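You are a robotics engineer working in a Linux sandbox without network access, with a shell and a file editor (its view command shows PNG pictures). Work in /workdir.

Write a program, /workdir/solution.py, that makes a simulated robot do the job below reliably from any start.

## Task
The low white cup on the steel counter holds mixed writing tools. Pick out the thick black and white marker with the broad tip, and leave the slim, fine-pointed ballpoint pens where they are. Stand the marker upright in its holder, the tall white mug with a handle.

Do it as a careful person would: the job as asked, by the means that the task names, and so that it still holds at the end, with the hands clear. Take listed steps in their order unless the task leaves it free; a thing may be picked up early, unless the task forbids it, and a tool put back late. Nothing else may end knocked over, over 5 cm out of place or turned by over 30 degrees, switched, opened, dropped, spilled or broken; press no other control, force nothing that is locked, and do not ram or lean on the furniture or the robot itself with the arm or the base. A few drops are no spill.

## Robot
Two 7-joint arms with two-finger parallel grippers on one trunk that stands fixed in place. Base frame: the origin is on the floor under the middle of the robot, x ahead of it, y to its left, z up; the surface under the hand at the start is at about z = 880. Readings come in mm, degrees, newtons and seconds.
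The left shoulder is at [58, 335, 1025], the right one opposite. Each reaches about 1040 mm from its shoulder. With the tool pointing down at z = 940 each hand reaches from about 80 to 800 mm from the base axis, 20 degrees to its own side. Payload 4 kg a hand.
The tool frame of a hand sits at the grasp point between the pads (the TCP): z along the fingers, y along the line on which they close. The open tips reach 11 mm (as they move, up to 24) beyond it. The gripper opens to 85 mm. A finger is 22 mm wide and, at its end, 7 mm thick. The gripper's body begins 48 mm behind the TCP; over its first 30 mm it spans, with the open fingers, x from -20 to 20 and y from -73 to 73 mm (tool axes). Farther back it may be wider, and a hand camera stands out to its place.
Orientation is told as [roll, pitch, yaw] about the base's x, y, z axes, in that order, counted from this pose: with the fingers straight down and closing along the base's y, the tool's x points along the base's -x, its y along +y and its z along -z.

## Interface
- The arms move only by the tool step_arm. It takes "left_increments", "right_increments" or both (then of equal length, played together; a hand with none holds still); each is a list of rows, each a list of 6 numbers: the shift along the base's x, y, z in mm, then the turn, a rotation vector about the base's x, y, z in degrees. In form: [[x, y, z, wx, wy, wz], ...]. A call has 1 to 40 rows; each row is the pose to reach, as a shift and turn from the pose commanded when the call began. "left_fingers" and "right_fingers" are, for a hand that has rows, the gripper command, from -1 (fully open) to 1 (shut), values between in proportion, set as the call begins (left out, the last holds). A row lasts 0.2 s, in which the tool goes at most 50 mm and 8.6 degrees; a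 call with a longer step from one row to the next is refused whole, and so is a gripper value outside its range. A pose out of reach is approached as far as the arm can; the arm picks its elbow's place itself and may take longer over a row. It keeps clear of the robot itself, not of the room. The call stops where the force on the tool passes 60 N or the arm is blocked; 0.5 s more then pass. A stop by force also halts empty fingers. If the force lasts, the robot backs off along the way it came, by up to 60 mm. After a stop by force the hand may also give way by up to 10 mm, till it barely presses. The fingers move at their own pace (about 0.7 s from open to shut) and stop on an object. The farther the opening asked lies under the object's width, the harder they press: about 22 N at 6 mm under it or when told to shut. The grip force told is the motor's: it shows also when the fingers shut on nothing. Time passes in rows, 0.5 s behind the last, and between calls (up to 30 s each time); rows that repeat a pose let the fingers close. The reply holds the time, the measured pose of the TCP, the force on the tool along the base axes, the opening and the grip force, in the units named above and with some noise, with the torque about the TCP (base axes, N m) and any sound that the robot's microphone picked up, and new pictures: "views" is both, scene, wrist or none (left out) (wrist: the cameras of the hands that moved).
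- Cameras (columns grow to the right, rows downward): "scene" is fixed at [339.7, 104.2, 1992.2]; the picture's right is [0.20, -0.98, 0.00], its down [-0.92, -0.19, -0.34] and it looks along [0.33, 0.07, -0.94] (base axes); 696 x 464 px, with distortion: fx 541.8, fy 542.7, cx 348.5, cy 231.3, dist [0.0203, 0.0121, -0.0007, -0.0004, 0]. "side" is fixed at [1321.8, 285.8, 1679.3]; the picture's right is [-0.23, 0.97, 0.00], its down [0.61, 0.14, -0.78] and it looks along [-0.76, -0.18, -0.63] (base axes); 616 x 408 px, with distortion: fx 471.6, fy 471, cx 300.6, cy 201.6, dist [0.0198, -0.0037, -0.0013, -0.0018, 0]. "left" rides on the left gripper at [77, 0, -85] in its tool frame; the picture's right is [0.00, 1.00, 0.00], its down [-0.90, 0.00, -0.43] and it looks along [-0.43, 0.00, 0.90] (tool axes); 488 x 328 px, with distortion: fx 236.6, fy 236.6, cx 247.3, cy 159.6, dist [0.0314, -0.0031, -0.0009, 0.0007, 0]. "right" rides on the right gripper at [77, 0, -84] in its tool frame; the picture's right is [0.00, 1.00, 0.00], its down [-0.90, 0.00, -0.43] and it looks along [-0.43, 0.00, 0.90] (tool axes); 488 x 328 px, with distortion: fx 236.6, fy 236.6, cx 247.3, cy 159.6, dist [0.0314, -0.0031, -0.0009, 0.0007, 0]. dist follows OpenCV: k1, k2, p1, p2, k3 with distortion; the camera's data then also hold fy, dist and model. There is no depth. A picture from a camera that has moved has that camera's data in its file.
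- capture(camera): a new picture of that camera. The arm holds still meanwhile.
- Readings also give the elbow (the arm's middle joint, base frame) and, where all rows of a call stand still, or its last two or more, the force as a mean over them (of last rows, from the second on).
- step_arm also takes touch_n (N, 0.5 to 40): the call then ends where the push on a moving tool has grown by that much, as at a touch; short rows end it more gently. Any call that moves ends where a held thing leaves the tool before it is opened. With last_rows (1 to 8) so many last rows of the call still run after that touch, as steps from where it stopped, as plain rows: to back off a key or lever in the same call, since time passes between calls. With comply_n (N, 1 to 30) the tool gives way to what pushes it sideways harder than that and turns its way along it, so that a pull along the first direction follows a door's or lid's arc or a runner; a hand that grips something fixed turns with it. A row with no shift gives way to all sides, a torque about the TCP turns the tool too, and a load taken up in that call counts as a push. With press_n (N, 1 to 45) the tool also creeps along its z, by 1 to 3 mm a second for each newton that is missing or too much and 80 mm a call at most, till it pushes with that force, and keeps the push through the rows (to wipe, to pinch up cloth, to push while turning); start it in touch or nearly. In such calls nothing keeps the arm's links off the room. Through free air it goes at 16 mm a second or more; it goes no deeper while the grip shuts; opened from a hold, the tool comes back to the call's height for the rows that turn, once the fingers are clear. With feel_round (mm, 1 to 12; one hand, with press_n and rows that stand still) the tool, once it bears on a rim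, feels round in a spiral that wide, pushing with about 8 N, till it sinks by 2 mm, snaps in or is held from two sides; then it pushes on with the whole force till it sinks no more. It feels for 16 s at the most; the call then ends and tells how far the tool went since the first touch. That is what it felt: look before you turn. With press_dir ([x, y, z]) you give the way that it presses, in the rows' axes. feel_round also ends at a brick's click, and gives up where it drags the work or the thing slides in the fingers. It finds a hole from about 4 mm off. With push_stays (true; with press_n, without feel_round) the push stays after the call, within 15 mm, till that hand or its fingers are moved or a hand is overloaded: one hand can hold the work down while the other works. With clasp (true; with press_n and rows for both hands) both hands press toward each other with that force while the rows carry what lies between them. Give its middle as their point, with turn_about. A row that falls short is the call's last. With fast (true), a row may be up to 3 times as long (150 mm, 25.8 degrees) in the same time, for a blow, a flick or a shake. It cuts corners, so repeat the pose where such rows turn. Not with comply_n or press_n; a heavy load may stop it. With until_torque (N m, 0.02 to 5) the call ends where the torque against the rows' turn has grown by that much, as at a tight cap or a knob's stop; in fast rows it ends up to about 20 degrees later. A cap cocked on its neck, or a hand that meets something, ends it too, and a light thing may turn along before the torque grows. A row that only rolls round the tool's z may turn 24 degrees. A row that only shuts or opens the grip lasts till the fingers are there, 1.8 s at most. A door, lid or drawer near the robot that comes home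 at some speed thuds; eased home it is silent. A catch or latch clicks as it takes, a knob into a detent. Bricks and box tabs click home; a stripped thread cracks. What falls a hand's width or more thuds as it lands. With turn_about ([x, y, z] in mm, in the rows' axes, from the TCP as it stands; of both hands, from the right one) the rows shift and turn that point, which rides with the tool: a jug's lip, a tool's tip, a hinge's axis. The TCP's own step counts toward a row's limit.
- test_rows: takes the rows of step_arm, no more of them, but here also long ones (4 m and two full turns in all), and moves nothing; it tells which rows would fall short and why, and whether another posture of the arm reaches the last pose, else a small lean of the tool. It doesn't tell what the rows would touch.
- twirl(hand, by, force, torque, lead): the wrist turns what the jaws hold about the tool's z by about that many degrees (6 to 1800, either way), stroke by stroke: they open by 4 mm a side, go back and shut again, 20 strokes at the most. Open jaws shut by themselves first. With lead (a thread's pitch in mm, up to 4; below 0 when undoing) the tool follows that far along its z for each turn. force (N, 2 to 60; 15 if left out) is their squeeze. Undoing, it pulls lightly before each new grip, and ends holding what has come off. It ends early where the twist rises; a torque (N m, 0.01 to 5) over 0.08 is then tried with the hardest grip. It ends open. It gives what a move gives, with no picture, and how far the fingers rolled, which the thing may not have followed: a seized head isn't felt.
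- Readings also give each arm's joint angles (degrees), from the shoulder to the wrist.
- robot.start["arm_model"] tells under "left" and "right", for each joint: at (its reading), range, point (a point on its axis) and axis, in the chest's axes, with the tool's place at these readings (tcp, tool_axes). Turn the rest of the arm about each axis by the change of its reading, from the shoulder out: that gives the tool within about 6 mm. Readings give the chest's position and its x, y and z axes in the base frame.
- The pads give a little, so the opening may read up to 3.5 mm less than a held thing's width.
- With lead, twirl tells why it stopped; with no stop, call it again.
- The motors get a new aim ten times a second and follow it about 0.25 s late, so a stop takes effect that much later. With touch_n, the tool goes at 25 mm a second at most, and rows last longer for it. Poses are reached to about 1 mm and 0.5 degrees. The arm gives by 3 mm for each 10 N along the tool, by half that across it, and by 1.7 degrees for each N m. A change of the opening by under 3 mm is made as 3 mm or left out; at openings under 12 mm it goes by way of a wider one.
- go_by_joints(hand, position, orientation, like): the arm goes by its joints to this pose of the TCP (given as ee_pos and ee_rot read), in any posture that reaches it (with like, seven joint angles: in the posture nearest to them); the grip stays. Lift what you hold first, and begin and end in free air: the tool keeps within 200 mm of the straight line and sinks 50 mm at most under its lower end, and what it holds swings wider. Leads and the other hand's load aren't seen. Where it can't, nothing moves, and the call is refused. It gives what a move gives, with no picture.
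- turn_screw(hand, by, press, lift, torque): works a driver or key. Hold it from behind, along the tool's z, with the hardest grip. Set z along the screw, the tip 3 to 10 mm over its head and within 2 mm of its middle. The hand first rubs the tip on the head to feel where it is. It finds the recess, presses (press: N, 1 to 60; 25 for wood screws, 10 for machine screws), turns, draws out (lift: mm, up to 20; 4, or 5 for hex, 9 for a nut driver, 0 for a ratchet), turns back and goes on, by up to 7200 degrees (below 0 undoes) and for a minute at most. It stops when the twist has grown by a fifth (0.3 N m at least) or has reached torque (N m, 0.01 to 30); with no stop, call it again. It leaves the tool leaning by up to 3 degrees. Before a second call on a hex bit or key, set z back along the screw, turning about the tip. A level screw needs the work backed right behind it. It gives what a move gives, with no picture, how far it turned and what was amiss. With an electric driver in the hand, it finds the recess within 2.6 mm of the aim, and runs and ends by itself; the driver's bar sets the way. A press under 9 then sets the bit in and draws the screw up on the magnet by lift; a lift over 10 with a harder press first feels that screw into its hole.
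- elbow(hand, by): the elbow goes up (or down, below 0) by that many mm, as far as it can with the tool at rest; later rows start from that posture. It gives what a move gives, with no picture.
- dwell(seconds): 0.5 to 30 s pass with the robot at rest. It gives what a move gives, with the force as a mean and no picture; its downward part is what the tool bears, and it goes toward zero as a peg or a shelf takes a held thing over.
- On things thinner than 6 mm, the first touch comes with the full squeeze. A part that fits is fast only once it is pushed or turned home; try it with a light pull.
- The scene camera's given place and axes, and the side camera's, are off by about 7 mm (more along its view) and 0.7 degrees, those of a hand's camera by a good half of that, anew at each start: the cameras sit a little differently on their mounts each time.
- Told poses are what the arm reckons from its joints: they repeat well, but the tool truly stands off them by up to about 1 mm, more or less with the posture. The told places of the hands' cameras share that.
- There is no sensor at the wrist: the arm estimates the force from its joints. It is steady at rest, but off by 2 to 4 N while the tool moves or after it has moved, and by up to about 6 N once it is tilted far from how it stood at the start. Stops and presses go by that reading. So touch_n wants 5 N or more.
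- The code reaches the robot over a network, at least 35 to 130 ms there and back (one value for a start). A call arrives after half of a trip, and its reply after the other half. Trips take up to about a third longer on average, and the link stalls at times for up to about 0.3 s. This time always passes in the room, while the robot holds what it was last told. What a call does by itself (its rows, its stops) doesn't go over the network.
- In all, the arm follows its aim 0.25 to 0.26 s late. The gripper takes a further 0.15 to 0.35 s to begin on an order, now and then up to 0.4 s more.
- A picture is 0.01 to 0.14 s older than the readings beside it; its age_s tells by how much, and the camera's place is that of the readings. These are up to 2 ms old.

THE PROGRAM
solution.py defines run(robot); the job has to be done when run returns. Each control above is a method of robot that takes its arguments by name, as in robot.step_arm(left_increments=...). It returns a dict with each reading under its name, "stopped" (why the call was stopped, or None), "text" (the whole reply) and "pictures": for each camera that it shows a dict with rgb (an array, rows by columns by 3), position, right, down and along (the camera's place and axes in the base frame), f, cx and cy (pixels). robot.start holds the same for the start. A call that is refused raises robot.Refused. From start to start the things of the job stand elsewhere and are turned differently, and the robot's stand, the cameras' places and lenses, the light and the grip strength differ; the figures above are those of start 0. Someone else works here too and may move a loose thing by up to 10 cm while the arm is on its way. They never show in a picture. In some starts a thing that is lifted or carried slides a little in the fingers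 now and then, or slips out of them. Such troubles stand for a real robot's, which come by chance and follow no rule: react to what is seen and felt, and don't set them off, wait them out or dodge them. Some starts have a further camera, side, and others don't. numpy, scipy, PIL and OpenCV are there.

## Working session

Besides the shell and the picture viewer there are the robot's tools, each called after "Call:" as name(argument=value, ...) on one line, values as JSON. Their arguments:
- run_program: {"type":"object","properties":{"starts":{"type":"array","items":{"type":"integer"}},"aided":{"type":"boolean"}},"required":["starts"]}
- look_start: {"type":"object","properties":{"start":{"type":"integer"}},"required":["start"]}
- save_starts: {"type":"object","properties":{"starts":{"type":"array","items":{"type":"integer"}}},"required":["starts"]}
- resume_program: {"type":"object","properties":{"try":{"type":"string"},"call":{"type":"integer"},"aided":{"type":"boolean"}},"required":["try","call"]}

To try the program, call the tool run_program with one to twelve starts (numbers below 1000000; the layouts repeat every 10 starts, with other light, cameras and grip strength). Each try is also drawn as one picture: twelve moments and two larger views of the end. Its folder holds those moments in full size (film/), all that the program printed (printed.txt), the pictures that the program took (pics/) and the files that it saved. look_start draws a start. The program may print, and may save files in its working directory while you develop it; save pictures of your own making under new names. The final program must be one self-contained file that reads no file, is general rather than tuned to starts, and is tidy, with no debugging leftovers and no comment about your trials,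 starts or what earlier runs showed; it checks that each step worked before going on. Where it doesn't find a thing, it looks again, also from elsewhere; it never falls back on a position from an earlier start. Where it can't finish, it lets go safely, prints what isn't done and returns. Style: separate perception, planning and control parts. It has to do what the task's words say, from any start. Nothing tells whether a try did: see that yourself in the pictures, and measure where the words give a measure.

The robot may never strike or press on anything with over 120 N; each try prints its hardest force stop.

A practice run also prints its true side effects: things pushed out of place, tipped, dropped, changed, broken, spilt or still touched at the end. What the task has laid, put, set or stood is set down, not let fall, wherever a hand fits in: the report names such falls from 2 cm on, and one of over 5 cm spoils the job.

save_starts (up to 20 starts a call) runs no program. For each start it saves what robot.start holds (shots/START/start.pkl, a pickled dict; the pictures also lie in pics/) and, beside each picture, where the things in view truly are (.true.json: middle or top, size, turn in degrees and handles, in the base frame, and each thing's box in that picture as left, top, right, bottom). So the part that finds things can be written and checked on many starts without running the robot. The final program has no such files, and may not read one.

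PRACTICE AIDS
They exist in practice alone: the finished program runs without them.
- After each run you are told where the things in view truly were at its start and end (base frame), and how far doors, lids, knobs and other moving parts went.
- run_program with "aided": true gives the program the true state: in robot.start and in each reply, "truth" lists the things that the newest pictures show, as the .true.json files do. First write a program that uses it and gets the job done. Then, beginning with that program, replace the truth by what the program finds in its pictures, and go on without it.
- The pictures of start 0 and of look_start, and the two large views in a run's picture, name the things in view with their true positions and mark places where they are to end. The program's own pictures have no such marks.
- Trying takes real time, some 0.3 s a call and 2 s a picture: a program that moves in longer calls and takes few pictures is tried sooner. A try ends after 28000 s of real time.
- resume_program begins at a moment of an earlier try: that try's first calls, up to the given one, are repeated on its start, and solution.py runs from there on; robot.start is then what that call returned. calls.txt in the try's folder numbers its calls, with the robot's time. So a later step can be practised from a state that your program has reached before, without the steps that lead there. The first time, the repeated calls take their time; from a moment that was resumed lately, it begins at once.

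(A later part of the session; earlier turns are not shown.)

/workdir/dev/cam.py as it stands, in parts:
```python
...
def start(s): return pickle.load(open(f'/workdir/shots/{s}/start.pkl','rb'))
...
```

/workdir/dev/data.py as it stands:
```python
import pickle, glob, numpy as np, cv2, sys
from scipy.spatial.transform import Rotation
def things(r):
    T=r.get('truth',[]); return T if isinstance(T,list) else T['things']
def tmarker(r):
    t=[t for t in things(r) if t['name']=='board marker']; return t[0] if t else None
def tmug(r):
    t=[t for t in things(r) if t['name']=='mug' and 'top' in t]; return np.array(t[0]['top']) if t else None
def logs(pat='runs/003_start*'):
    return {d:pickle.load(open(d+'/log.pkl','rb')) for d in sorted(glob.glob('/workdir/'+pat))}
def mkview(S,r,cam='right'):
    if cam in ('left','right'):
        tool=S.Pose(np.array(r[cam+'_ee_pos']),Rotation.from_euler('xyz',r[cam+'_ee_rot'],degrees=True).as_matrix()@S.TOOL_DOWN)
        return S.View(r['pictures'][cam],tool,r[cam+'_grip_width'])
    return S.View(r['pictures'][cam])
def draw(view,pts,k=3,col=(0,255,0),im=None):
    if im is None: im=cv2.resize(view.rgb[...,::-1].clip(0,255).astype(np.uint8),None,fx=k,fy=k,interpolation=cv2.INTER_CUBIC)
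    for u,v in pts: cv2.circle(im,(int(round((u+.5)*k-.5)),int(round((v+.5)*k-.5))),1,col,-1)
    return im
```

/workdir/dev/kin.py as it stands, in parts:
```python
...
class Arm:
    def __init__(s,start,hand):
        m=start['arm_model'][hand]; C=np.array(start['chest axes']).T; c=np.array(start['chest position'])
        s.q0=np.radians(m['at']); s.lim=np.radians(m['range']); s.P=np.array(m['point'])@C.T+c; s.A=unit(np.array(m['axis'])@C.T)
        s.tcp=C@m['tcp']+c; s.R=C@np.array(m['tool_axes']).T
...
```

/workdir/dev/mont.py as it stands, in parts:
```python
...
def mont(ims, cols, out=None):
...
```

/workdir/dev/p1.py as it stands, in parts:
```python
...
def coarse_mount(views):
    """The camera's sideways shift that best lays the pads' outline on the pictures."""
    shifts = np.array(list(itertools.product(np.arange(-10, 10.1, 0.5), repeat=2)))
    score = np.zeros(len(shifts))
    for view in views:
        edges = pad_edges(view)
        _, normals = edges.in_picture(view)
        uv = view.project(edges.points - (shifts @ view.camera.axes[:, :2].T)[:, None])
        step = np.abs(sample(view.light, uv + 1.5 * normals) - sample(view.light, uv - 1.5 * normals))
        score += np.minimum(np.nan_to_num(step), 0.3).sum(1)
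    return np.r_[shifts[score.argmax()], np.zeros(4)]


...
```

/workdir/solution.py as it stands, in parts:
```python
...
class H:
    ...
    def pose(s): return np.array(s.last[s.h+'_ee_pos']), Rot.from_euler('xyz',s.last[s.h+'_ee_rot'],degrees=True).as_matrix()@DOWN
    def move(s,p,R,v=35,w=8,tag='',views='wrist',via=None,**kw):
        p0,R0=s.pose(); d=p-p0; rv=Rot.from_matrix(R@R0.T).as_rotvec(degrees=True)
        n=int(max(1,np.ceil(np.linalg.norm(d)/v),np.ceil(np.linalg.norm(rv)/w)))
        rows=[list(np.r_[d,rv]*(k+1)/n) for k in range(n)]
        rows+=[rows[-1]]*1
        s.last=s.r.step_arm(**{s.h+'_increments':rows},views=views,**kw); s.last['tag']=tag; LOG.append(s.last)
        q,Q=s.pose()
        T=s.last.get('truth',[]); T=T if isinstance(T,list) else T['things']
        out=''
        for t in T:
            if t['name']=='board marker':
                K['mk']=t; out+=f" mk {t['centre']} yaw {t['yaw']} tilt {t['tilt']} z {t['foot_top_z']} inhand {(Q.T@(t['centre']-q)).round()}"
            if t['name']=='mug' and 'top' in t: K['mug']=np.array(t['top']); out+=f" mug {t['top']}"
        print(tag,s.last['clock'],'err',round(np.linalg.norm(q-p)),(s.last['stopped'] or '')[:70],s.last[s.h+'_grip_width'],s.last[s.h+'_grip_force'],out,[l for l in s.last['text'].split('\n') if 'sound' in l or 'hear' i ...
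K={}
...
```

View /workdir/dev/m_a.png

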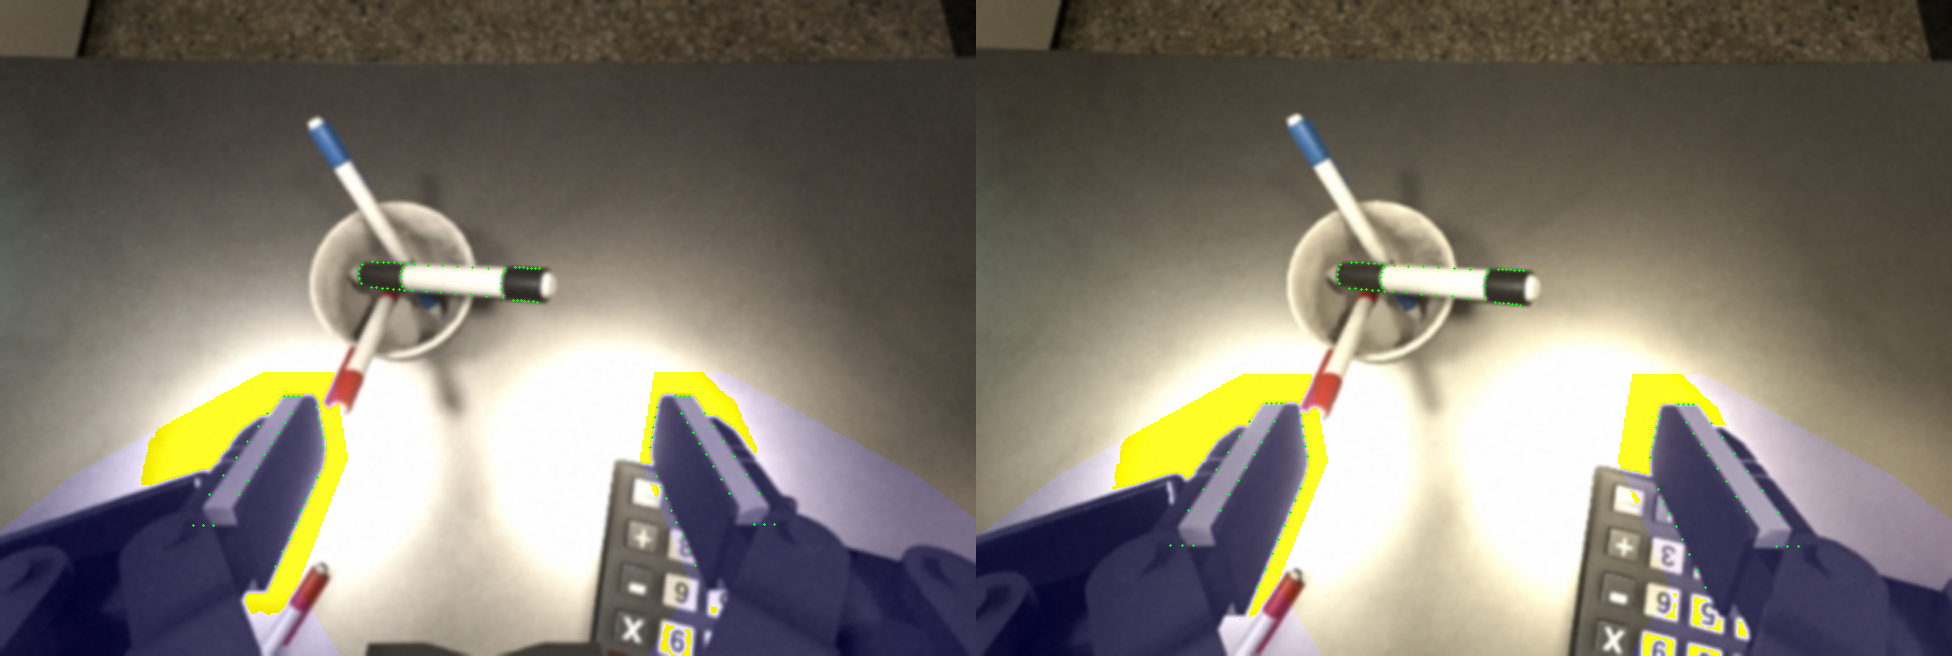

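```bash
cd /workdir/dev; cat > t.py <<'E'
import sys; sys.path.insert(0,'/workdir/dev')
import p1 as S
from data import *; from mont import *
L=logs()['/workdir/runs/003_start0']
for t in things(L[0]):
    if any(k in t['name'] for k in ('marker','pen','cup','mug')): print(t)
for r in L:
    t=tmarker(r)
    if t: print(r.get('tag'),r['right_ee_pos'],r['right_ee_rot'],t['centre'],t['yaw'],t['tilt'],t['foot_top_z'],t.get('size'))
ims=[]
for r in L:
    if r.get('tag') in ('survey','look2','pre','at','shut','lift2','mid','near','over','in','away') and 'right' in r['pictures']:
        im=r['pictures']['right']['rgb'][...,::-1].copy(); cv2.putText(im,r['tag'],(5,20),0,.7,(0,255,0),2); ims.append(im)
mont(ims,4,'m_a.png')
E
python t.py
```

```text
{'name': 'board marker', 'centre': [797.0, 84.0, 938.0], 'size': [140.0, 18.0, 16.0], 'yaw': -103.0, 'tilt': 42, 'foot_top_z': [897.0, 980.0]}
{'name': 'mug', 'top': [646.0, -359.0, 886.0], 'size': [51.0, 51.0], 'yaw': 88.0}
{'name': 'ballpoint pen', 'centre': [515.0, 403.0, 885.0], 'size': [140.0, 13.0, 10.0], 'yaw': 2.0, 'tilt': 0, 'foot_top_z': [880.0, 890.0]}
{'name': 'mug', 'centre': [647.0, -341.0, 936.0], 'size': [121.0, 82.0, 112.0], 'yaw': 88.0, 'tilt': 0, 'foot_top_z': [880.0, 992.0], 'handles': [[648.0, -287.0, 944.0]]}
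None [382.4, -255.2, 1136.6] [0.0, 0.0, 0.0] [797.0, 84.0, 938.0] -103.0 42 [897.0, 980.0] [140.0, 18.0, 16.0]
park [382.3, -255.3, 1136.6] [0.0, 0.0, 0.0] [797.0, 84.0, 938.0] -103.0 42 [897.0, 980.0] [140.0, 18.0, 16.0]
half [480.2, -199.9, 1160.1] [-0.2, 0.0, -90.0] [797.0, 84.0, 938.0] -103.0 42 [897.0, 980.0] [140.0, 18.0, 16.0]
survey [650.1, -149.8, 1180.8] [0.0, 39.8, 179.9] [797.0, 84.0, 938.0] -103.0 42 [897.0, 980.0] [140.0, 18.0, 16.0]
look1 [706.7, 53.9, 1078.4] [0.1, 39.7, 180.0] [797.0, 84.0, 938.0] -103.0 42 [897.0, 980.0] [140.0, 18.0, 16.0]
look2 [737.3, -26.1, 1060.7] [-0.1, 41.0, -145.1] [797.0, 84.0, 938.0] -103.0 42 [897.0, 980.0] [140.0, 18.0, 16.0]
pre [739.8, 24.1, 1004.2] [-52.0, 6.8, 123.0] [797.0, 84.0, 938.0] -103.0 42 [897.0, 980.0] [140.0, 18.0, 16.0]
pre [740.3, 24.3, 1003.8] [-51.7, 6.7, 122.5] [797.0, 84.0, 938.0] -103.0 42 [897.0, 980.0] [140.0, 18.0, 16.0]
at [789.0, 49.4, 960.7] [-51.6, 6.7, 123.1] [797.0, 84.0, 938.0] -103.0 42 [897.0, 980.0] [140.0, 18.0, 16.0]
shut [788.8, 49.8, 960.5] [-52.2, 6.9, 123.0] [797.0, 84.0, 938.0] -99.0 41 [892.0, 984.0] [140.0, 18.0, 16.0]
lift1 [783.8, 24.6, 998.4] [-51.7, 6.7, 123.0] [792.0, 58.0, 975.0] -99.0 41 [929.0, 1022.0] [140.0, 18.0, 16.0]
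lift2 [778.1, 0.4, 1103.0] [-52.0, 6.4, 123.0] [787.0, 35.0, 1080.0] -99.0 40 [1034.0, 1126.0] [140.0, 18.0, 16.0]
mid [717.0, -154.1, 1129.2] [0.0, 40.0, -171.5] [718.0, -153.0, 1087.0] 11.0 87 [1017.0, 1158.0] [140.0, 18.0, 16.0]
near [577.2, -369.4, 1131.1] [0.1, 40.2, -171.5] [578.0, -369.0, 1089.0] 12.0 88 [1019.0, 1160.0] [140.0, 18.0, 16.0]
over [645.9, -358.8, 1128.8] [0.0, 39.9, -171.5] [646.0, -358.0, 1087.0] 10.0 87 [1017.0, 1158.0] [140.0, 18.0, 16.0]
in [641.2, -360.0, 1050.4] [0.0, 39.8, -171.5] [642.0, -359.0, 1009.0] 10.0 87 [938.0, 1079.0] [140.0, 18.0, 16.0]
down [640.8, -360.1, 997.9] [0.0, 40.3, -171.4] [642.0, -359.0, 956.0] 11.0 88 [885.0, 1027.0] [140.0, 18.0, 16.0]
open [640.7, -360.0, 997.9] [0.0, 40.3, -171.4] [661.0, -357.0, 953.0] 8.0 74 [883.0, 1023.0] [140.0, 18.0, 16.0]
up [621.6, -363.6, 1057.9] [0.1, 39.8, -171.4] [661.0, -357.0, 953.0] 8.0 74 [883.0, 1023.0] [140.0, 18.0, 16.0]
away [542.0, -374.1, 1118.0] [0.1, 39.8, -171.4] [661.0, -357.0, 953.0] 8.0 74 [883.0, 1023.0] [140.0, 18.0, 16.0]
```

View /workdir/dev/m_a.png

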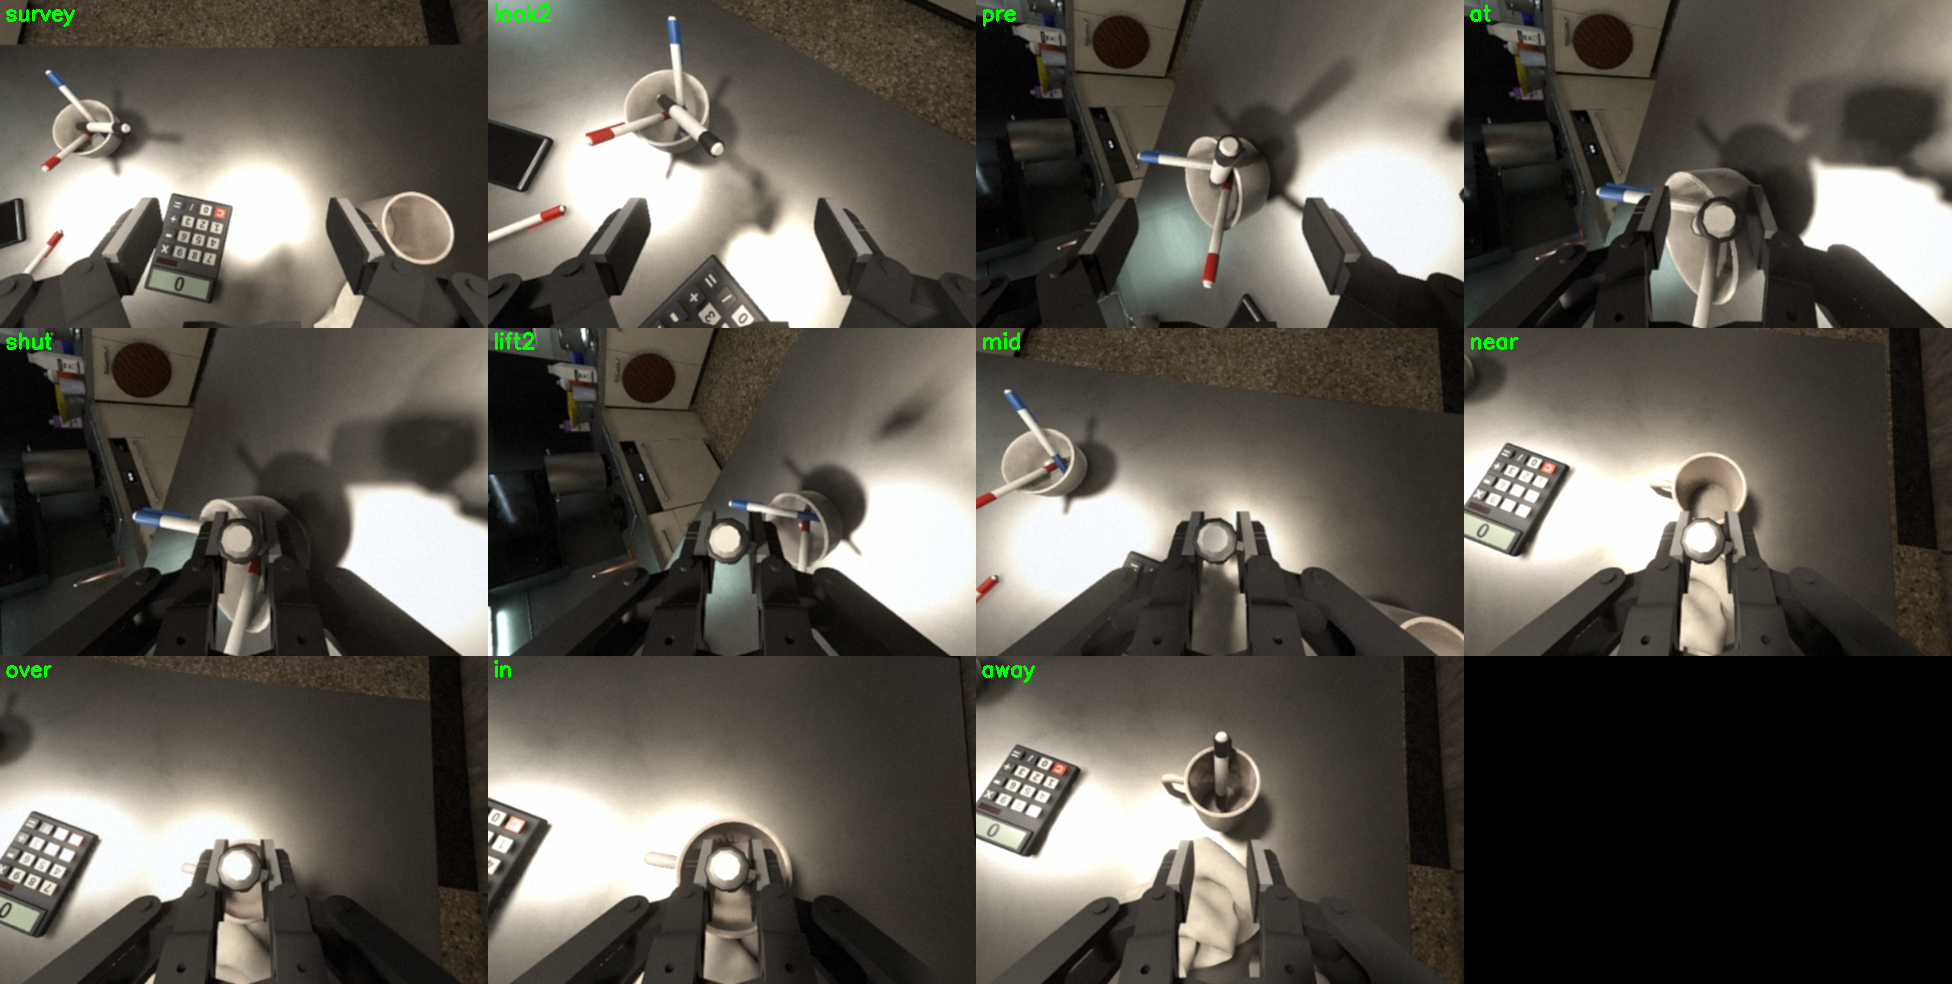

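```bash
cd /workdir/dev; cat > p1.py <<'E'
"""Takes the marker out of the cup of pens and stands it in the mug.

Lengths are in mm and angles in degrees. Places are in the base frame unless told otherwise.
"""
import copy
import itertools
from dataclasses import dataclass

import cv2
import numpy as np
from scipy.optimize import least_squares
from scipy.signal import fftconvolve
from scipy.spatial.transform import Rotation

UP = np.array([0.0, 0.0, 1.0])
COUNTER_Z = 880.0
WORK_AREA = np.array([[300.0, -640.0], [1060.0, 520.0]])

# The marker by distance from its blunt end: white plug, black cap, white barrel, black grip, tip.
MARKER_LENGTH = 140.0
CAP, BARREL, GRIP = (3.0, 24.0), (24.0, 91.0), (91.0, 126.0)
PLUG_RADIUS, CAP_RADIUS, BARREL_RADIUS, GRIP_RADIUS = 5.8, 8.5, 7.7, 8.4

# Outer and inner radius of the rim, and its height over the counter.
MUG_SHAPE = (41.0, 37.0, 112.0)
CUP_SHAPE = (44.0, 41.0, 60.0)
MUG_DEPTH = 106.0

# Straight edges of a wide open pad in the tool frame, y counted outward from half the opening.
PAD_EDGES = np.array([[(11.0, 1.8, -24.0), (11.0, 1.8, 0.0)],
                      [(11.0, 7.2, -24.0), (11.0, 7.2, 0.0)],
                      [(-11.0, 0.0, -24.0), (-11.0, 0.0, 0.0)],
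                      [(-7.0, 0.0, 6.5), (7.0, 0.0, 6.5)],
                      [(11.0, 2.8, 6.5), (11.0, 6.2, 6.5)]])
# How far a hand camera usually sits off its told place (three shifts, three turns).
MOUNT_SPREAD = np.array([2.5, 2.5, 4.5, 0.3, 0.3, 0.3])


# ================================ Geometry ================================

def dot(a, b):
    return np.sum(a * b, axis=-1, keepdims=True)


def unit(v):
    v = np.asarray(v, float)
    return v / np.maximum(np.sqrt(dot(v, v)), 1e-9)


def across(v, axis):
    """The part of v at right angles to a unit axis."""
    return v - dot(v, axis) * axis


def turn(degrees):
    return Rotation.from_rotvec(degrees, degrees=True).as_matrix()


def angle_between(a, b):
    return np.degrees(np.arccos(np.clip(dot(unit(a), unit(b))[..., 0], -1, 1)))


def grid(*axes):
    """All combinations of the given values, one to a row."""
    return np.stack(np.meshgrid(*axes, indexing="ij"), -1).reshape(-1, len(axes))


@dataclass
class Pose:
    """A place, and a rotation matrix whose columns are the axes there."""
    at: np.ndarray
    axes: np.ndarray

    def shifted(self, by):
        return Pose(self.at + by, self.axes)

    def to_base(self, points):
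        return self.at + points @ self.axes.T

    def to_local(self, points):
        return (points - self.at) @ self.axes


@dataclass
class Marker:
    """The blunt end and the unit axis from the tip to that end; both may hold many guesses at once."""
    end: np.ndarray
    axis: np.ndarray

    def __getitem__(self, index):
        return Marker(self.end[index], self.axis[index])

    def point(self, from_end):
        return self.end - from_end * self.axis

    def changed(self, by):
        """Shifted by by[:3] and swung about its middle by the two angles by[3:]."""
        first = unit(across(np.eye(3)[np.argmin(np.abs(self.axis))], self.axis))
        axis = unit(self.axis + np.radians(by[3]) * first + np.radians(by[4]) * np.cross(self.axis, first))
        return Marker(self.point(MARKER_LENGTH / 2) + by[:3] + axis * MARKER_LENGTH / 2, axis)

    def to_base(self, pose):
        return Marker(pose.to_base(self.end), self.axis @ pose.axes.T)

    def to_local(self, pose):
        return Marker(pose.to_local(self.end), self.axis @ pose.axes)

    def edges(self, view):
        """Its outline and the borders of its colours as a camera sees them."""
        end, axis, eye = self.end[..., None, :], self.axis[..., None, :], view.camera.at
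        radial = across(eye - end, axis) + 1e-6 * across(view.camera.axes[:, 1], axis)
        toward, aside = unit(radial), np.cross(axis, unit(radial))
        eye_off, eye_beyond = np.sqrt(dot(radial, radial)), dot(eye - end, axis)

        def circle(count, span):
            phi = np.radians((np.arange(count)[:, None] + 0.5) * span / count - span / 2)
            around = (np.cos(phi) * aside - np.sin(phi) * toward) * np.radians(span / count)
            return np.cos(phi) * toward + np.sin(phi) * aside, around

        def past_cap(points):
            """Whether the line of sight to points further down the marker misses the cap."""
            share = (eye_beyond + CAP[0]) / np.maximum(dot(eye - points, axis), 1e-6)
            offset = across(eye + share * (points - eye) - end, axis)
            return (eye_beyond < 0) | (dot(offset, offset) > CAP_RADIUS ** 2)

        pieces = []
        for part, radius, polarity in ((CAP, CAP_RADIUS, 1), (BARREL, BARREL_RADIUS, 0), (GRIP, GRIP_RADIUS, 1)):
            s = np.linspace(part[0] + 3, part[1] - 3, 7)[:, None]
            grazing = np.minimum(radius / eye_off, 1)
            for side in (-1, 1):
                out = grazing * toward + side * np.sqrt(1 - grazing ** 2) * aside
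                points = end - s * axis + radius * out
                seen = (eye_off > radius + 1) & (past_cap(points) | (part == CAP))
                pieces.append((points, (s[1] - s[0]) * axis, out, polarity, seen))
        out, around = circle(5, 110)
        for s, radius, white in ((CAP[1], CAP_RADIUS, -1), (GRIP[0], GRIP_RADIUS, 1), (GRIP[1], GRIP_RADIUS, -1)):
            points = end - s * axis + radius * out
            seen = (dot(out, eye - points) > 1) & (past_cap(points) | (s == CAP[1]))
            pieces.append((points, radius * around, white * axis, 1, seen))
        out, around = circle(12, 360)
        points = end - CAP[0] * (1 + dot(out, toward) * np.minimum(eye_off / PLUG_RADIUS, 1)) / 2 * axis + PLUG_RADIUS * out
        pieces.append((points, PLUG_RADIUS * around, -out, 1, eye_beyond > eye_off))
        points = end - CAP[0] * axis + CAP_RADIUS * out
        pieces.append((points, CAP_RADIUS * around, out, 1, (eye_beyond > 2 * eye_off) & (dot(out, eye - points) < 0)))
        return Edges.joined(pieces)


@dataclass
class Vessel:
    """An upright cup or mug, by the middle of its rim."""
    rim: np.ndarray
    outer: float
    inner: float

    def changed(self, by):
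        return Vessel(self.rim + by, self.outer, self.inner)

    def edges(self, view):
        out = level_circle(36)
        around = np.cross(UP, out) * 2 * np.pi / len(out)
        return Edges.joined([(self.rim + self.outer * out, self.outer * around, -out, 1, True),
                             (self.rim + self.inner * out, self.inner * around, out, 1, True)])


def level_circle(count):
    phi = np.arange(count) * 2 * np.pi / count
    return np.stack([np.cos(phi), np.sin(phi), 0 * phi], 1)


def finger_tip(opening):
    """How far the finger tips reach beyond the TCP."""
    return 24.0 - 13.0 * (opening / 85.0) ** 2.5


# =============================== Perception ===============================

def sample(image, uv):
    """Bilinear values of a one-channel image at pixels uv (..., 2); NaN outside it."""
    flat = np.nan_to_num(uv.reshape(-1, 2), nan=-9.0).astype(np.float32)
    padded = np.pad(flat, ((0, -len(flat) % 1024), (0, 0))).reshape(-1, 1024, 2)
    values = cv2.remap(image, padded, None, cv2.INTER_LINEAR, borderValue=float("nan"))
    return values.ravel()[:len(flat)].reshape(uv.shape[:-1])


class View:
    """A picture of a hand's camera, with the tool's pose and opening at that moment."""

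    def __init__(self, picture, tool, opening):
        self.tool, self.opening = tool, opening
        self.told = Pose(np.array(picture["position"], float),
                         np.array([picture[k] for k in ("right", "down", "along")], float).T)
        self.camera = self.told
        self.focal = np.array([picture["f"], picture.get("fy", picture["f"])], float)
        self.centre = np.array([picture["cx"], picture["cy"]], float)
        self.dist = np.array(picture.get("dist", np.zeros(5)), float)
        self.rgb = cv2.GaussianBlur(np.asarray(picture["rgb"], np.float32), (0, 0), 0.7)
        self.grey = self.rgb.mean(2)
        self.light = np.log(self.rgb.max(2) + 10)
        self.free = self._beside_fingers()

    def _beside_fingers(self):
        free = np.ones(self.grey.shape, np.float32)
        half, tip = self.opening / 2, finger_tip(self.opening)
        knuckle = grid((-19, 20), (half + 2, half + 25), (tip - 38,))
        finger = np.r_[grid((-12, 12), (half, half + 13), (tip, tip - 38)), knuckle]
        link = np.r_[grid((-19, 20), (15, 73), (-55,)), knuckle]
        for part, side in itertools.product((finger, link), (-1, 1)):
            corners = self.project(self.tool.to_base(part * [1, side, 1]))
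            cv2.fillConvexPoly(free, cv2.convexHull(np.rint(corners).astype(np.int32)), 0.0)
        return free

    def corrected(self, mount):
        """This view with its camera shifted by mount[:3] and turned by mount[3:], in its own axes."""
        other = copy.copy(self)
        other.camera = Pose(self.told.to_base(mount[:3]), self.told.axes @ turn(mount[3:]))
        return other

    def masked(self):
        """This view with the fingers masked where the corrected camera sees them."""
        other = copy.copy(self)
        other.free = self._beside_fingers()
        return other

    def unmasked(self):
        other = copy.copy(self)
        other.free = np.ones_like(self.free)
        return other

    def project(self, points):
        local = self.camera.to_local(points)
        x, y = np.moveaxis(np.clip(local[..., :2] / np.maximum(local[..., 2:], 1.0), -2.5, 2.5), -1, 0)
        k1, k2, p1, p2, k3 = self.dist
        r2 = np.minimum(x * x + y * y, 2.0)
        gain = 1 + r2 * (k1 + r2 * (k2 + r2 * k3))
        bent = np.stack([x * gain + 2 * p1 * x * y + p2 * (r2 + 2 * x * x),
                         y * gain + p1 * (r2 + 2 * y * y) + 2 * p2 * x * y], -1)
        return self.centre + self.focal * bent

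    def rays(self, uv):
        plain = ((np.asarray(uv, float) - self.centre) / self.focal).reshape(-1, 1, 2)
        plain = cv2.undistortPoints(plain, np.eye(3), self.dist).reshape(-1, 2)
        return unit(np.c_[plain, np.ones(len(plain))] @ self.camera.axes.T).reshape(*np.shape(uv)[:-1], 3)

    def on_level(self, uv, z):
        """Where the rays through pixels meet the level plane at height z."""
        rays = self.rays(uv)
        return self.camera.at + rays * (z - self.camera.at[2]) / np.minimum(rays[..., 2:], -1e-3)

    def shows(self, uv):
        return sample(self.free, uv) > 0.5

    def pixels_per_mm(self, points):
        return self.focal[0] / np.maximum(self.camera.to_local(points)[..., 2], 30.0)


# ----- laying known shapes on a picture's edges -----

@dataclass
class Edges:
    """Points on an outline. Each has the step to the next, the side that is brighter (polarity 1; with
    polarity 0 either may be) and whether the shape itself lets the camera see it."""
    points: np.ndarray
    steps: np.ndarray
    bright: np.ndarray
    polarity: np.ndarray
    seen: np.ndarray

    @staticmethod
    def joined(pieces):
        columns = zip(*(np.broadcast_arrays(*piece) for piece in pieces))
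        points, steps, bright, polarity, seen = (np.concatenate(column, axis=-2) for column in columns)
        return Edges(points, steps, bright, polarity[..., 0], seen[..., 0])

    def in_picture(self, view):
        """Pixels, unit normals toward the bright side, and how much each point counts (0: hidden)."""
        uv = view.project(self.points)
        step = view.project(self.points + 0.1 * self.steps) - uv
        normals = unit(step)[..., ::-1] * [1, -1]
        normals *= np.where(dot(normals, view.project(self.points + self.bright) - uv) < 0, -1, 1)
        pixels_apart = 10 * np.linalg.norm(step, axis=-1)
        return uv, normals, np.minimum(pixels_apart / 2, 1) * (self.seen & view.shows(uv))


def support(view, edges, slack):
    """How strongly the picture speaks for an outline that may be off by about slack mm."""
    uv, normals, counts = edges.in_picture(view)
    step = normals * np.maximum(slack * view.pixels_per_mm(edges.points), 1.2)[..., None]
    rise = np.nan_to_num(sample(view.light, uv + step) - sample(view.light, uv - step))
    liking = np.where(edges.polarity == 0, np.tanh(np.abs(rise) / 0.3), np.tanh(rise / 0.5))
    return np.sum(counts * (liking - 0.3), axis=-1)


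def snap(view, edges, reach):
    """The picture's edge within reach pixels of each point: pixels, normals and weights (0: none)."""
    uv, normals, counts = edges.in_picture(view)
    steps = np.arange(-reach - 1.5, reach + 1.51, 0.5)
    lines = uv[:, None] + steps[:, None] * normals[:, None]
    beside = normals[:, None, ::-1] * [1, -1]
    profile = sum(sample(view.grey, lines + k * beside) for k in (-1, 0, 1)) / 3
    slope = np.nan_to_num(profile[:, 2:] - profile[:, :-2])
    slope = np.where(edges.polarity[:, None] == 0, np.abs(slope), slope)
    before, peak, after = slope[:, :-2], slope[:, 1:-1], slope[:, 2:]
    liked = np.where((peak >= before) & (peak > after), peak, 0) * np.exp(-0.7 * (steps[2:-2] / reach) ** 2)
    offsets = steps[2:-2] + 0.25 * np.clip((after - before) / np.maximum(2 * peak - before - after, 1e-6), -1, 1)
    offset = np.take_along_axis(offsets, liked.argmax(1)[:, None], 1)
    return uv + offset * normals, normals, counts * np.clip((liked.max(1) - 1.5) / 6, 0, 1)


def misses(view, edges, snapped):
    """Weighted pixel distances from the model's edges to the picture's."""
    targets, normals, weights = snapped
    return weights * dot(view.project(edges.points) - targets, normals)[:, 0]


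def agreement(view, shape):
    """The share of a shape's edges that lie on edges of the picture; low where little of it shows."""
    edges = shape.edges(view)
    uv, _, counts = edges.in_picture(view)
    targets, _, weights = snap(view, edges, 3)
    close = np.linalg.norm(targets - uv, axis=1) < 0.8 + 0.5 * view.pixels_per_mm(edges.points)
    return np.sum(counts * (close & (weights > 0.2 * counts))) / max(counts.sum(), 20)


def fit(views, shape, spread, reaches=(6, 4, 2.5, 1.5)):
    """Lays a shape on the edges in the pictures; spread tells how freely each of its measures may change."""
    for reach in reaches:
        outlines = [shape.edges(view) for view in views]
        snapped = [snap(view, edges, max(2, round(reach * view.pixels_per_mm(edges.points).mean())))
                   for view, edges in zip(views, outlines)]

        def residuals(by):
            moved = shape.changed(by * spread)
            return np.concatenate([misses(view, moved.edges(view), s) for view, s in zip(views, snapped)] + [0.5 * by])

        by = least_squares(residuals, np.zeros(len(spread)), loss="soft_l1", f_scale=0.5, max_nfev=12).x
        shape = shape.changed(by * spread)
    return shape


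# ----- the hand's camera -----

def pad_edges(view):
    pieces = []
    for side, ends in itertools.product((-1, 1), PAD_EDGES):
        a, b = view.tool.to_base((ends + [0, view.opening / 2, 0]) * [1, side, 1])
        count = 2 + int(np.linalg.norm(b - a) / 4)
        pieces.append((np.linspace(a, b, count), (b - a) / (count - 1), UP, 0, True))
    return Edges.joined(pieces)


def fit_mount(views):
    """How the camera truly sits on the hand, from its pictures of the wide open fingers."""
    views = [view.unmasked() for view in views]
    outlines = [pad_edges(view) for view in views]
    shifts = grid(np.arange(-9, 9.1, 0.6), np.arange(-9, 9.1, 0.6), np.arange(-15, 15.1, 3))
    score = 0
    for view, edges in zip(views, outlines):
        moved = copy.copy(edges)
        moved.points = edges.points - (shifts @ view.told.axes.T)[:, None]
        score = score + support(view, moved, 0.6)
    mount = np.r_[shifts[np.argmax(score)], np.zeros(3)]
    for reach in (3, 2):
        snapped = [snap(view.corrected(mount), edges, reach) for view, edges in zip(views, outlines)]

        def residuals(m):
            parts = [misses(view.corrected(m), edges, s) for view, edges, s in zip(views, outlines, snapped)]
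            return np.concatenate(parts + [m / MOUNT_SPREAD])

        mount = least_squares(residuals, mount, loss="soft_l1", f_scale=0.5).x
    return mount
E
cat > data.py <<'E'
import pickle, glob, numpy as np, cv2, sys
from scipy.spatial.transform import Rotation
np.set_printoptions(precision=2,suppress=True,linewidth=170)
DOWN=np.diag([-1.,1.,-1.])
def things(r):
    T=r.get('truth',[]); return T if isinstance(T,list) else T['things']
def tmarker(r):
    t=[t for t in things(r) if t['name']=='board marker']; return t[0] if t else None
def tmug(r):
    t=[t for t in things(r) if t['name']=='mug' and 'top' in t]; return np.array(t[0]['top']) if t else None
def logs(pat='runs/003_start*'):
    return {d:pickle.load(open(d+'/log.pkl','rb')) for d in sorted(glob.glob('/workdir/'+pat))}
def mkview(S,r,cam='right'):
    tool=S.Pose(np.array(r[cam+'_ee_pos']),Rotation.from_euler('xyz',r[cam+'_ee_rot'],degrees=True).as_matrix()@DOWN)
    return S.View(r['pictures'][cam],tool,r[cam+'_grip_width'])
def tagged(S,L,*tags):
    return [mkview(S,r) for t in tags for r in L if r.get('tag')==t and 'right' in r.get('pictures',{})]
def draw(view,pts,k=3,col=(0,255,0),im=None):
    if im is None: im=cv2.resize(view.rgb[...,::-1].clip(0,255).astype(np.uint8),None,fx=k,fy=k,interpolation=cv2.INTER_CUBIC)
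    for u,v in pts: cv2.circle(im,(int(round((u+.5)*k-.5)),int(round((v+.5)*k-.5))),1,col,-1)
    return im
def drawshape(view,shape,k=3,im=None,col=(0,255,0)):
    uv,n,c=shape.edges(view).in_picture(view); return draw(view,uv[c>0],k,col,im)
def crop(im,uv,k,h):
    P=cv2.copyMakeBorder(im,h,h,h,h,0); u,v=(np.clip(np.array(uv)*k,0,np.array(im.shape[1::-1])-1)).astype(int); return P[v:v+2*h,u:u+2*h].copy()
def axis(yaw,el):
    y,e=np.radians([yaw,el]); return np.array([np.cos(y)*np.cos(e),np.sin(y)*np.cos(e),np.sin(e)])
def yawel(a): return np.degrees([np.arctan2(a[1],a[0]),np.arcsin(a[2])])
E
cat > fitpad.py <<'E'
import sys; sys.path.insert(0,'/workdir/dev')
import p1 as S, time
from data import *; from mont import *; import cam
from scipy.optimize import least_squares
G=[[v.unmasked() for v in tagged(S,L,'survey','look1','look2')] for L in logs().values()]
for s in range(20):
    r=cam.start(s)
    for h in ('left','right'):
        if h=='left' or s>12: G.append([mkview(S,r,h).unmasked()])
t=time.time(); M=np.array([S.fit_mount(V) for V in G]); print(time.time()-t,len(G)); print(M.mean(0),M.std(0))
P0=S.PAD_EDGES.copy()
# free: y of the three long edges, z of the two tip edges, x of the low edge
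def setg(g):
    P=P0.copy(); P[0,:,1]+=g[0]; P[1,:,1]+=g[1]; P[2,:,1]+=g[2]; P[3,:,1]+=g[2]; P[3,:,2]+=g[3]; P[4,:,2]+=g[4]; P[2,:,0]+=g[5]; P[[0,1,4],:,0]+=g[6]
    P[0,1,1]+=g[7]; P[1,1,1]+=g[8]; P[2,1,1]+=g[9]; S.PAD_EDGES=P
g=np.zeros(10)
for it in range(5):
    setg(g); sn=[[S.snap(v.corrected(m),S.pad_edges(v),3 if it<2 else 2) for v in V] for V,m in zip(G,M)]
    def res(g,m,V,s):
        setg(g); return np.concatenate([S.misses(v.corrected(m),S.pad_edges(v),a) for v,a in zip(V,s)])/np.sqrt(len(V))
    A=[];b=[];n=len(G)
    for i,(V,m,s) in enumerate(zip(G,M,sn)):
        r=res(g,m,V,s); J=np.zeros((len(r),10+6*n))
        for k in range(10): J[:,k]=(res(g+1e-3*np.eye(10)[k],m,V,s)-r)/1e-3
        for k in range(6): J[:,10+6*i+k]=(res(g,m+1e-3*np.eye(6)[k],V,s)-r)/1e-3
        w=1/np.sqrt(1+(r/.4)**2); A.append(J*w[:,None]); b.append(-r*w)
    pr=np.r_[np.full(7,.3),np.full(3,2.),np.tile(1/S.MOUNT_SPREAD,n)]; A.append(np.diag(pr)); b.append(-pr*np.r_[g,M.ravel()])
    x=np.linalg.lstsq(np.vstack(A),np.concatenate(b),rcond=None)[0]; g+=x[:10]; M+=x[10:].reshape(-1,6); print(g,np.sum(np.concatenate(b)**2))
setg(g); print(repr(S.PAD_EDGES.round(1).tolist()))
M=np.array([S.fit_mount(V) for V in G]); print(M.mean(0),M.std(0)); print(M[:12])
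class Pad: edges=staticmethod(S.pad_edges)
print(np.array([S.agreement(V[0].corrected(m),Pad) for V,m in zip(G,M)]))
mont([drawshape(G[i][0].corrected(M[i]),Pad,3)[520:860,250:1250] for i in (0,4,14,20)],2,'m_a.png')
E
time python fitpad.py
```

```text
11.243427991867065 39
[-0.08  2.22 -2.89  0.06  0.    0.04] [2.92 2.35 4.95 0.11 0.09 0.23]Traceback (most recent call last):
  File "/workdir/dev/fitpad.py", line 24, in <module>
    for k in range(10): J[:,k]=(res(g+1e-3*np.eye(10)[k],m,V,s)-r)/1e-3
                                ~~~^^^^^^^^^^^^^^^^^^^^^^^^^^^^
  File "/workdir/dev/fitpad.py", line 20, in res
    setg(g); return np.concatenate([S.misses(v.corrected(m),S.pad_edges(v),a) for v,a in zip(V,s)])/np.sqrt(len(V))
                                    ~~~~~~~~^^^^^^^^^^^^^^^^^^^^^^^^^^^^^^^^^
  File "/workdir/dev/p1.py", line 312, in misses
    return weights * dot(view.project(edges.points) - targets, normals)[:, 0]
                         ~~~~~~~~~~~~~~~~~~~~~~~~~~~^~~~~~~~~
ValueError: operands could not be broadcast together with shapes (56,2) (57,2) 

real	0m13.113s
user	0m12.148s
sys	0m1.224s
```

View /workdir/dev/m_a.png

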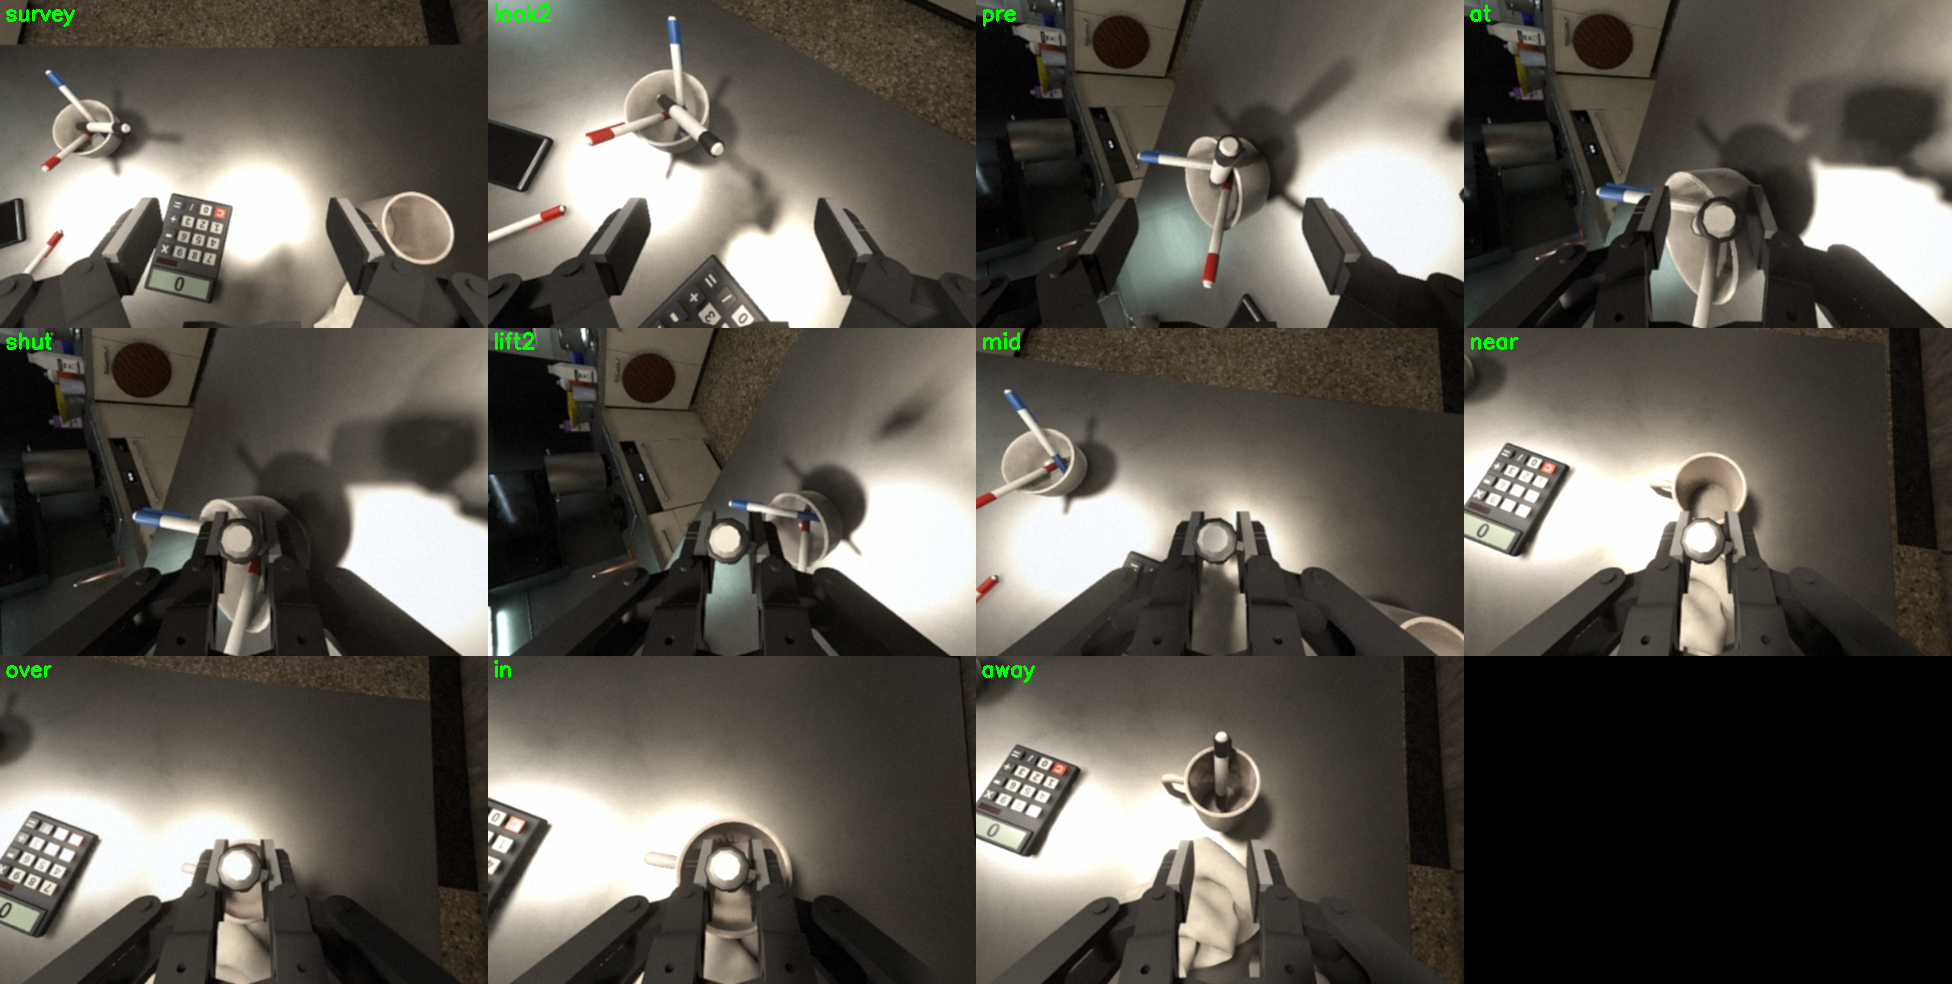

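```bash
cd /workdir/dev; sed -i 's|count = 2 + int(np.linalg.norm(b - a) / 4)|count = 2 + round(np.linalg.norm(b - a) / 4.2)|' p1.py; time python fitpad.py
```

```text
10.54610300064087 39
[-0.08  2.13 -2.55  0.12  0.01  0.05] [2.85 2.3  4.89 0.18 0.11 0.26]
[-1.44 -1.78 -1.17  0.96 -0.81  3.55  2.74  0.01 -0.03 -0.03] 512.1926216560698
[-1.43 -1.81 -1.01  1.43 -1.21  3.31  2.76  0.02 -0.03  0.  ] 333.414558918775
[-1.44 -1.83 -0.97  1.6  -1.44  3.25  2.78  0.02 -0.04  0.02] 300.6248966703932
[-1.46 -1.85 -0.95  1.7  -1.6   3.21  2.8   0.03 -0.04  0.02] 295.57054064461005
[-1.47 -1.86 -0.95  1.73 -1.7   3.21  2.82  0.02 -0.04  0.02] 292.3231466402453
[[[13.8, 0.3, -24.0], [13.8, 0.4, 0.0]], [[13.8, 5.3, -24.0], [13.8, 5.3, 0.0]], [[-7.8, -1.0, -24.0], [-7.8, -0.9, 0.0]], [[-7.0, -1.0, 8.2], [7.0, -1.0, 8.2]], [[13.8, 2.8, 4.8], [13.8, 6.2, 4.8]]]
[-0.22  0.09  0.12  0.02  0.04 -0.05] [2.88 2.29 4.86 0.05 0.14 0.22]
[[ 1.26  0.28 -2.68  0.02  0.32 -0.11]
 [-2.08 -0.04  3.16  0.07  0.23 -0.35]
 [-1.74  1.6   2.5   0.05  0.15  0.13]
 [-4.08 -3.   11.04  0.04 -0.09 -0.17]
 [-1.79 -2.7  -7.42  0.02  0.35  0.48]
 [-2.12  1.01  6.72  0.01  0.17 -0.01]
 [-2.62 -3.97 -4.96  0.   -0.09 -0.08]
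 [ 1.92 -2.19  0.08  0.06  0.21 -0.04]
 [ 1.47  2.8  -2.8   0.09  0.23 -0.19]
 [-4.37  1.2   3.74 -0.11 -0.03 -0.38]
 [ 0.07 -2.83  4.56  0.23 -0.1   0.09]
 [ 1.1   1.55  5.76 -0.01 -0.01 -0.51]]
[0.97 0.88 0.97 0.91 1.   0.97 0.97 0.94 0.91 0.95 0.89 0.94 0.92 0.95 0.95 0.92 0.95 0.98 0.95 1.   0.94 0.97 0.95 0.95 0.94 0.94 0.95 0.97 0.83 0.97 0.84 0.95 0.91
 0.95 0.91 0.95 0.86 0.94 0.94]
real	0m24.660s
user	0m24.289s
sys	0m1.692s
```

```bash
cd /workdir/dev; python - <<'E'
s=open('p1.py').read()
old=s[s.index("PAD_EDGES = "):s.index("# How far a hand camera")]
new='''PAD_EDGES = np.array([[(11.9, 1.6, -23.0), (11.9, 1.6, 2.0)],
                      [(11.9, 6.7, -23.0), (11.9, 6.7, 2.0)],
                      [(-10.3, 0.3, -23.0), (-10.3, 0.3, 4.0)],
                      [(-7.0, 0.3, 11.0), (7.0, 0.3, 11.0)],
                      [(11.9, 2.6, 7.5), (11.9, 5.8, 7.5)]])
'''
open('p1.py','w').write(s.replace(old,new))
E
cat > t.py <<'E'
import sys; sys.path.insert(0,'/workdir/dev')
import p1 as S, time
from data import *; from mont import *
a=axis(-103.3,28); SP=np.array([10,10,10,8,8.])
out=[]; ims=[]; MM={}
for d,L in logs().items():
    m=S.fit_mount(tagged(S,L,'survey','look1','look2')); MM[d]=m
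    V=[v.corrected(m).masked() for v in tagged(S,L,'look1','look2','pre','at')]
    c=np.array(tmarker(L[0])['centre']); k0=S.Marker(c+70*a,a); T=V[3].tool; row=[]
    for n in (2,3,4):
        t=time.time(); k=S.fit(V[:n],k0,SP); 
        row+=list((k.point(28)-k0.point(28))@T.axes)+list(yawel(k.axis))
    out.append(row); print(np.array(row),np.array([S.agreement(v,k) for v in V]),round(time.time()-t,2))
    if len(ims)<12: ims+=[crop(drawshape(v,k,4),v.project(k.point(50)),4,230) for v in V]
print(np.mean(out,0)); print(np.std(out,0)); mont(ims[:8],4,'m_a.png'); pickle.dump(MM,open('mounts.pkl','wb'))
E
python t.py
```

```text
[   1.97   -2.33   -1.24 -104.22   28.4     1.96   -0.68    1.12 -103.85   27.56    1.91   -0.76    0.8  -104.04   27.66] [0.91 0.93 0.84 0.72] 0.34
[   1.36   -1.87   -0.46 -104.07   28.06    1.19   -0.22    1.89 -103.85   27.33    1.23   -0.35    1.52 -103.84   27.39] [0.91 0.95 0.83 0.81] 0.33
[   1.52   -2.42   -1.67 -104.21   28.34    1.52   -0.87    0.63 -103.81   27.54    1.54   -0.97    0.79 -103.73   27.55] [0.89 0.93 0.81 0.82] 0.32
[   0.87   -2.99   -2.12 -104.2    28.51    1.05    0.48    2.73 -103.7    27.3     1.08    0.24    2.05 -103.73   27.47] [0.84 0.72 0.76 0.84] 0.32
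[   2.28   -2.32   -1.4  -104.16   28.78    1.89    0.15    2.02 -103.88   27.75    1.8     0.12    2.06 -103.93   27.84] [0.79 0.91 0.82 0.71] 0.35
[   1.42   -3.48   -2.27 -104.13   28.37    1.65   -1.64    0.4  -103.71   27.38    1.42   -1.23    0.91 -103.73   27.27] [0.82 0.91 0.75 0.79] 0.35
[   2.27   -4.2    -3.24 -104.38   28.68    2.14   -0.67    1.73 -103.94   27.52    2.09   -0.83    1.19 -104.16   27.8 ] [0.86 0.75 0.79 0.7 ] 0.32
[   1.45   -4.21   -3.31 -104.12   28.65    1.29   -1.35    0.8  -103.72   27.44    1.13   -1.07    1.48 -103.59   27.4 ] [0.79 0.67 0.82 0.76] 0.33
[   1.37   -0.87    0.84 -104.07   27.88    1.35   -0.72    0.99 -103.94   27.62    1.26   -0.58    1.53 -103.83   27.65] [0.88 0.9  0.83 0.76] 0.32
[   1.2    -2.3    -0.31 -104.3    27.91    1.26   -1.15    1.4  -104.04   27.36    1.21   -1.27    1.24 -104.02   27.39] [0.89 0.93 0.83 0.81] 0.37
[   1.89   -1.62    0.31 -104.03   28.18    2.38   -1.41    0.48 -103.81   27.68    2.27   -1.44    0.7  -103.71   27.78] [0.91 0.95 0.73 0.78] 0.37
[   2.08   -2.25    0.72 -104.23   27.84    1.94   -1.83    1.32 -104.11   27.62    1.92   -1.9     1.12 -104.23   27.78] [0.89 0.95 0.85 0.92] 0.39
[   1.64   -2.57   -1.18 -104.18   28.3     1.63   -0.83    1.29 -103.86   27.51    1.57   -0.84    1.28 -103.88   27.58]
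[0.43 0.96 1.36 0.1  0.31 0.4  0.68 0.67 0.12 0.14 0.39 0.6  0.44 0.19 0.19]
```

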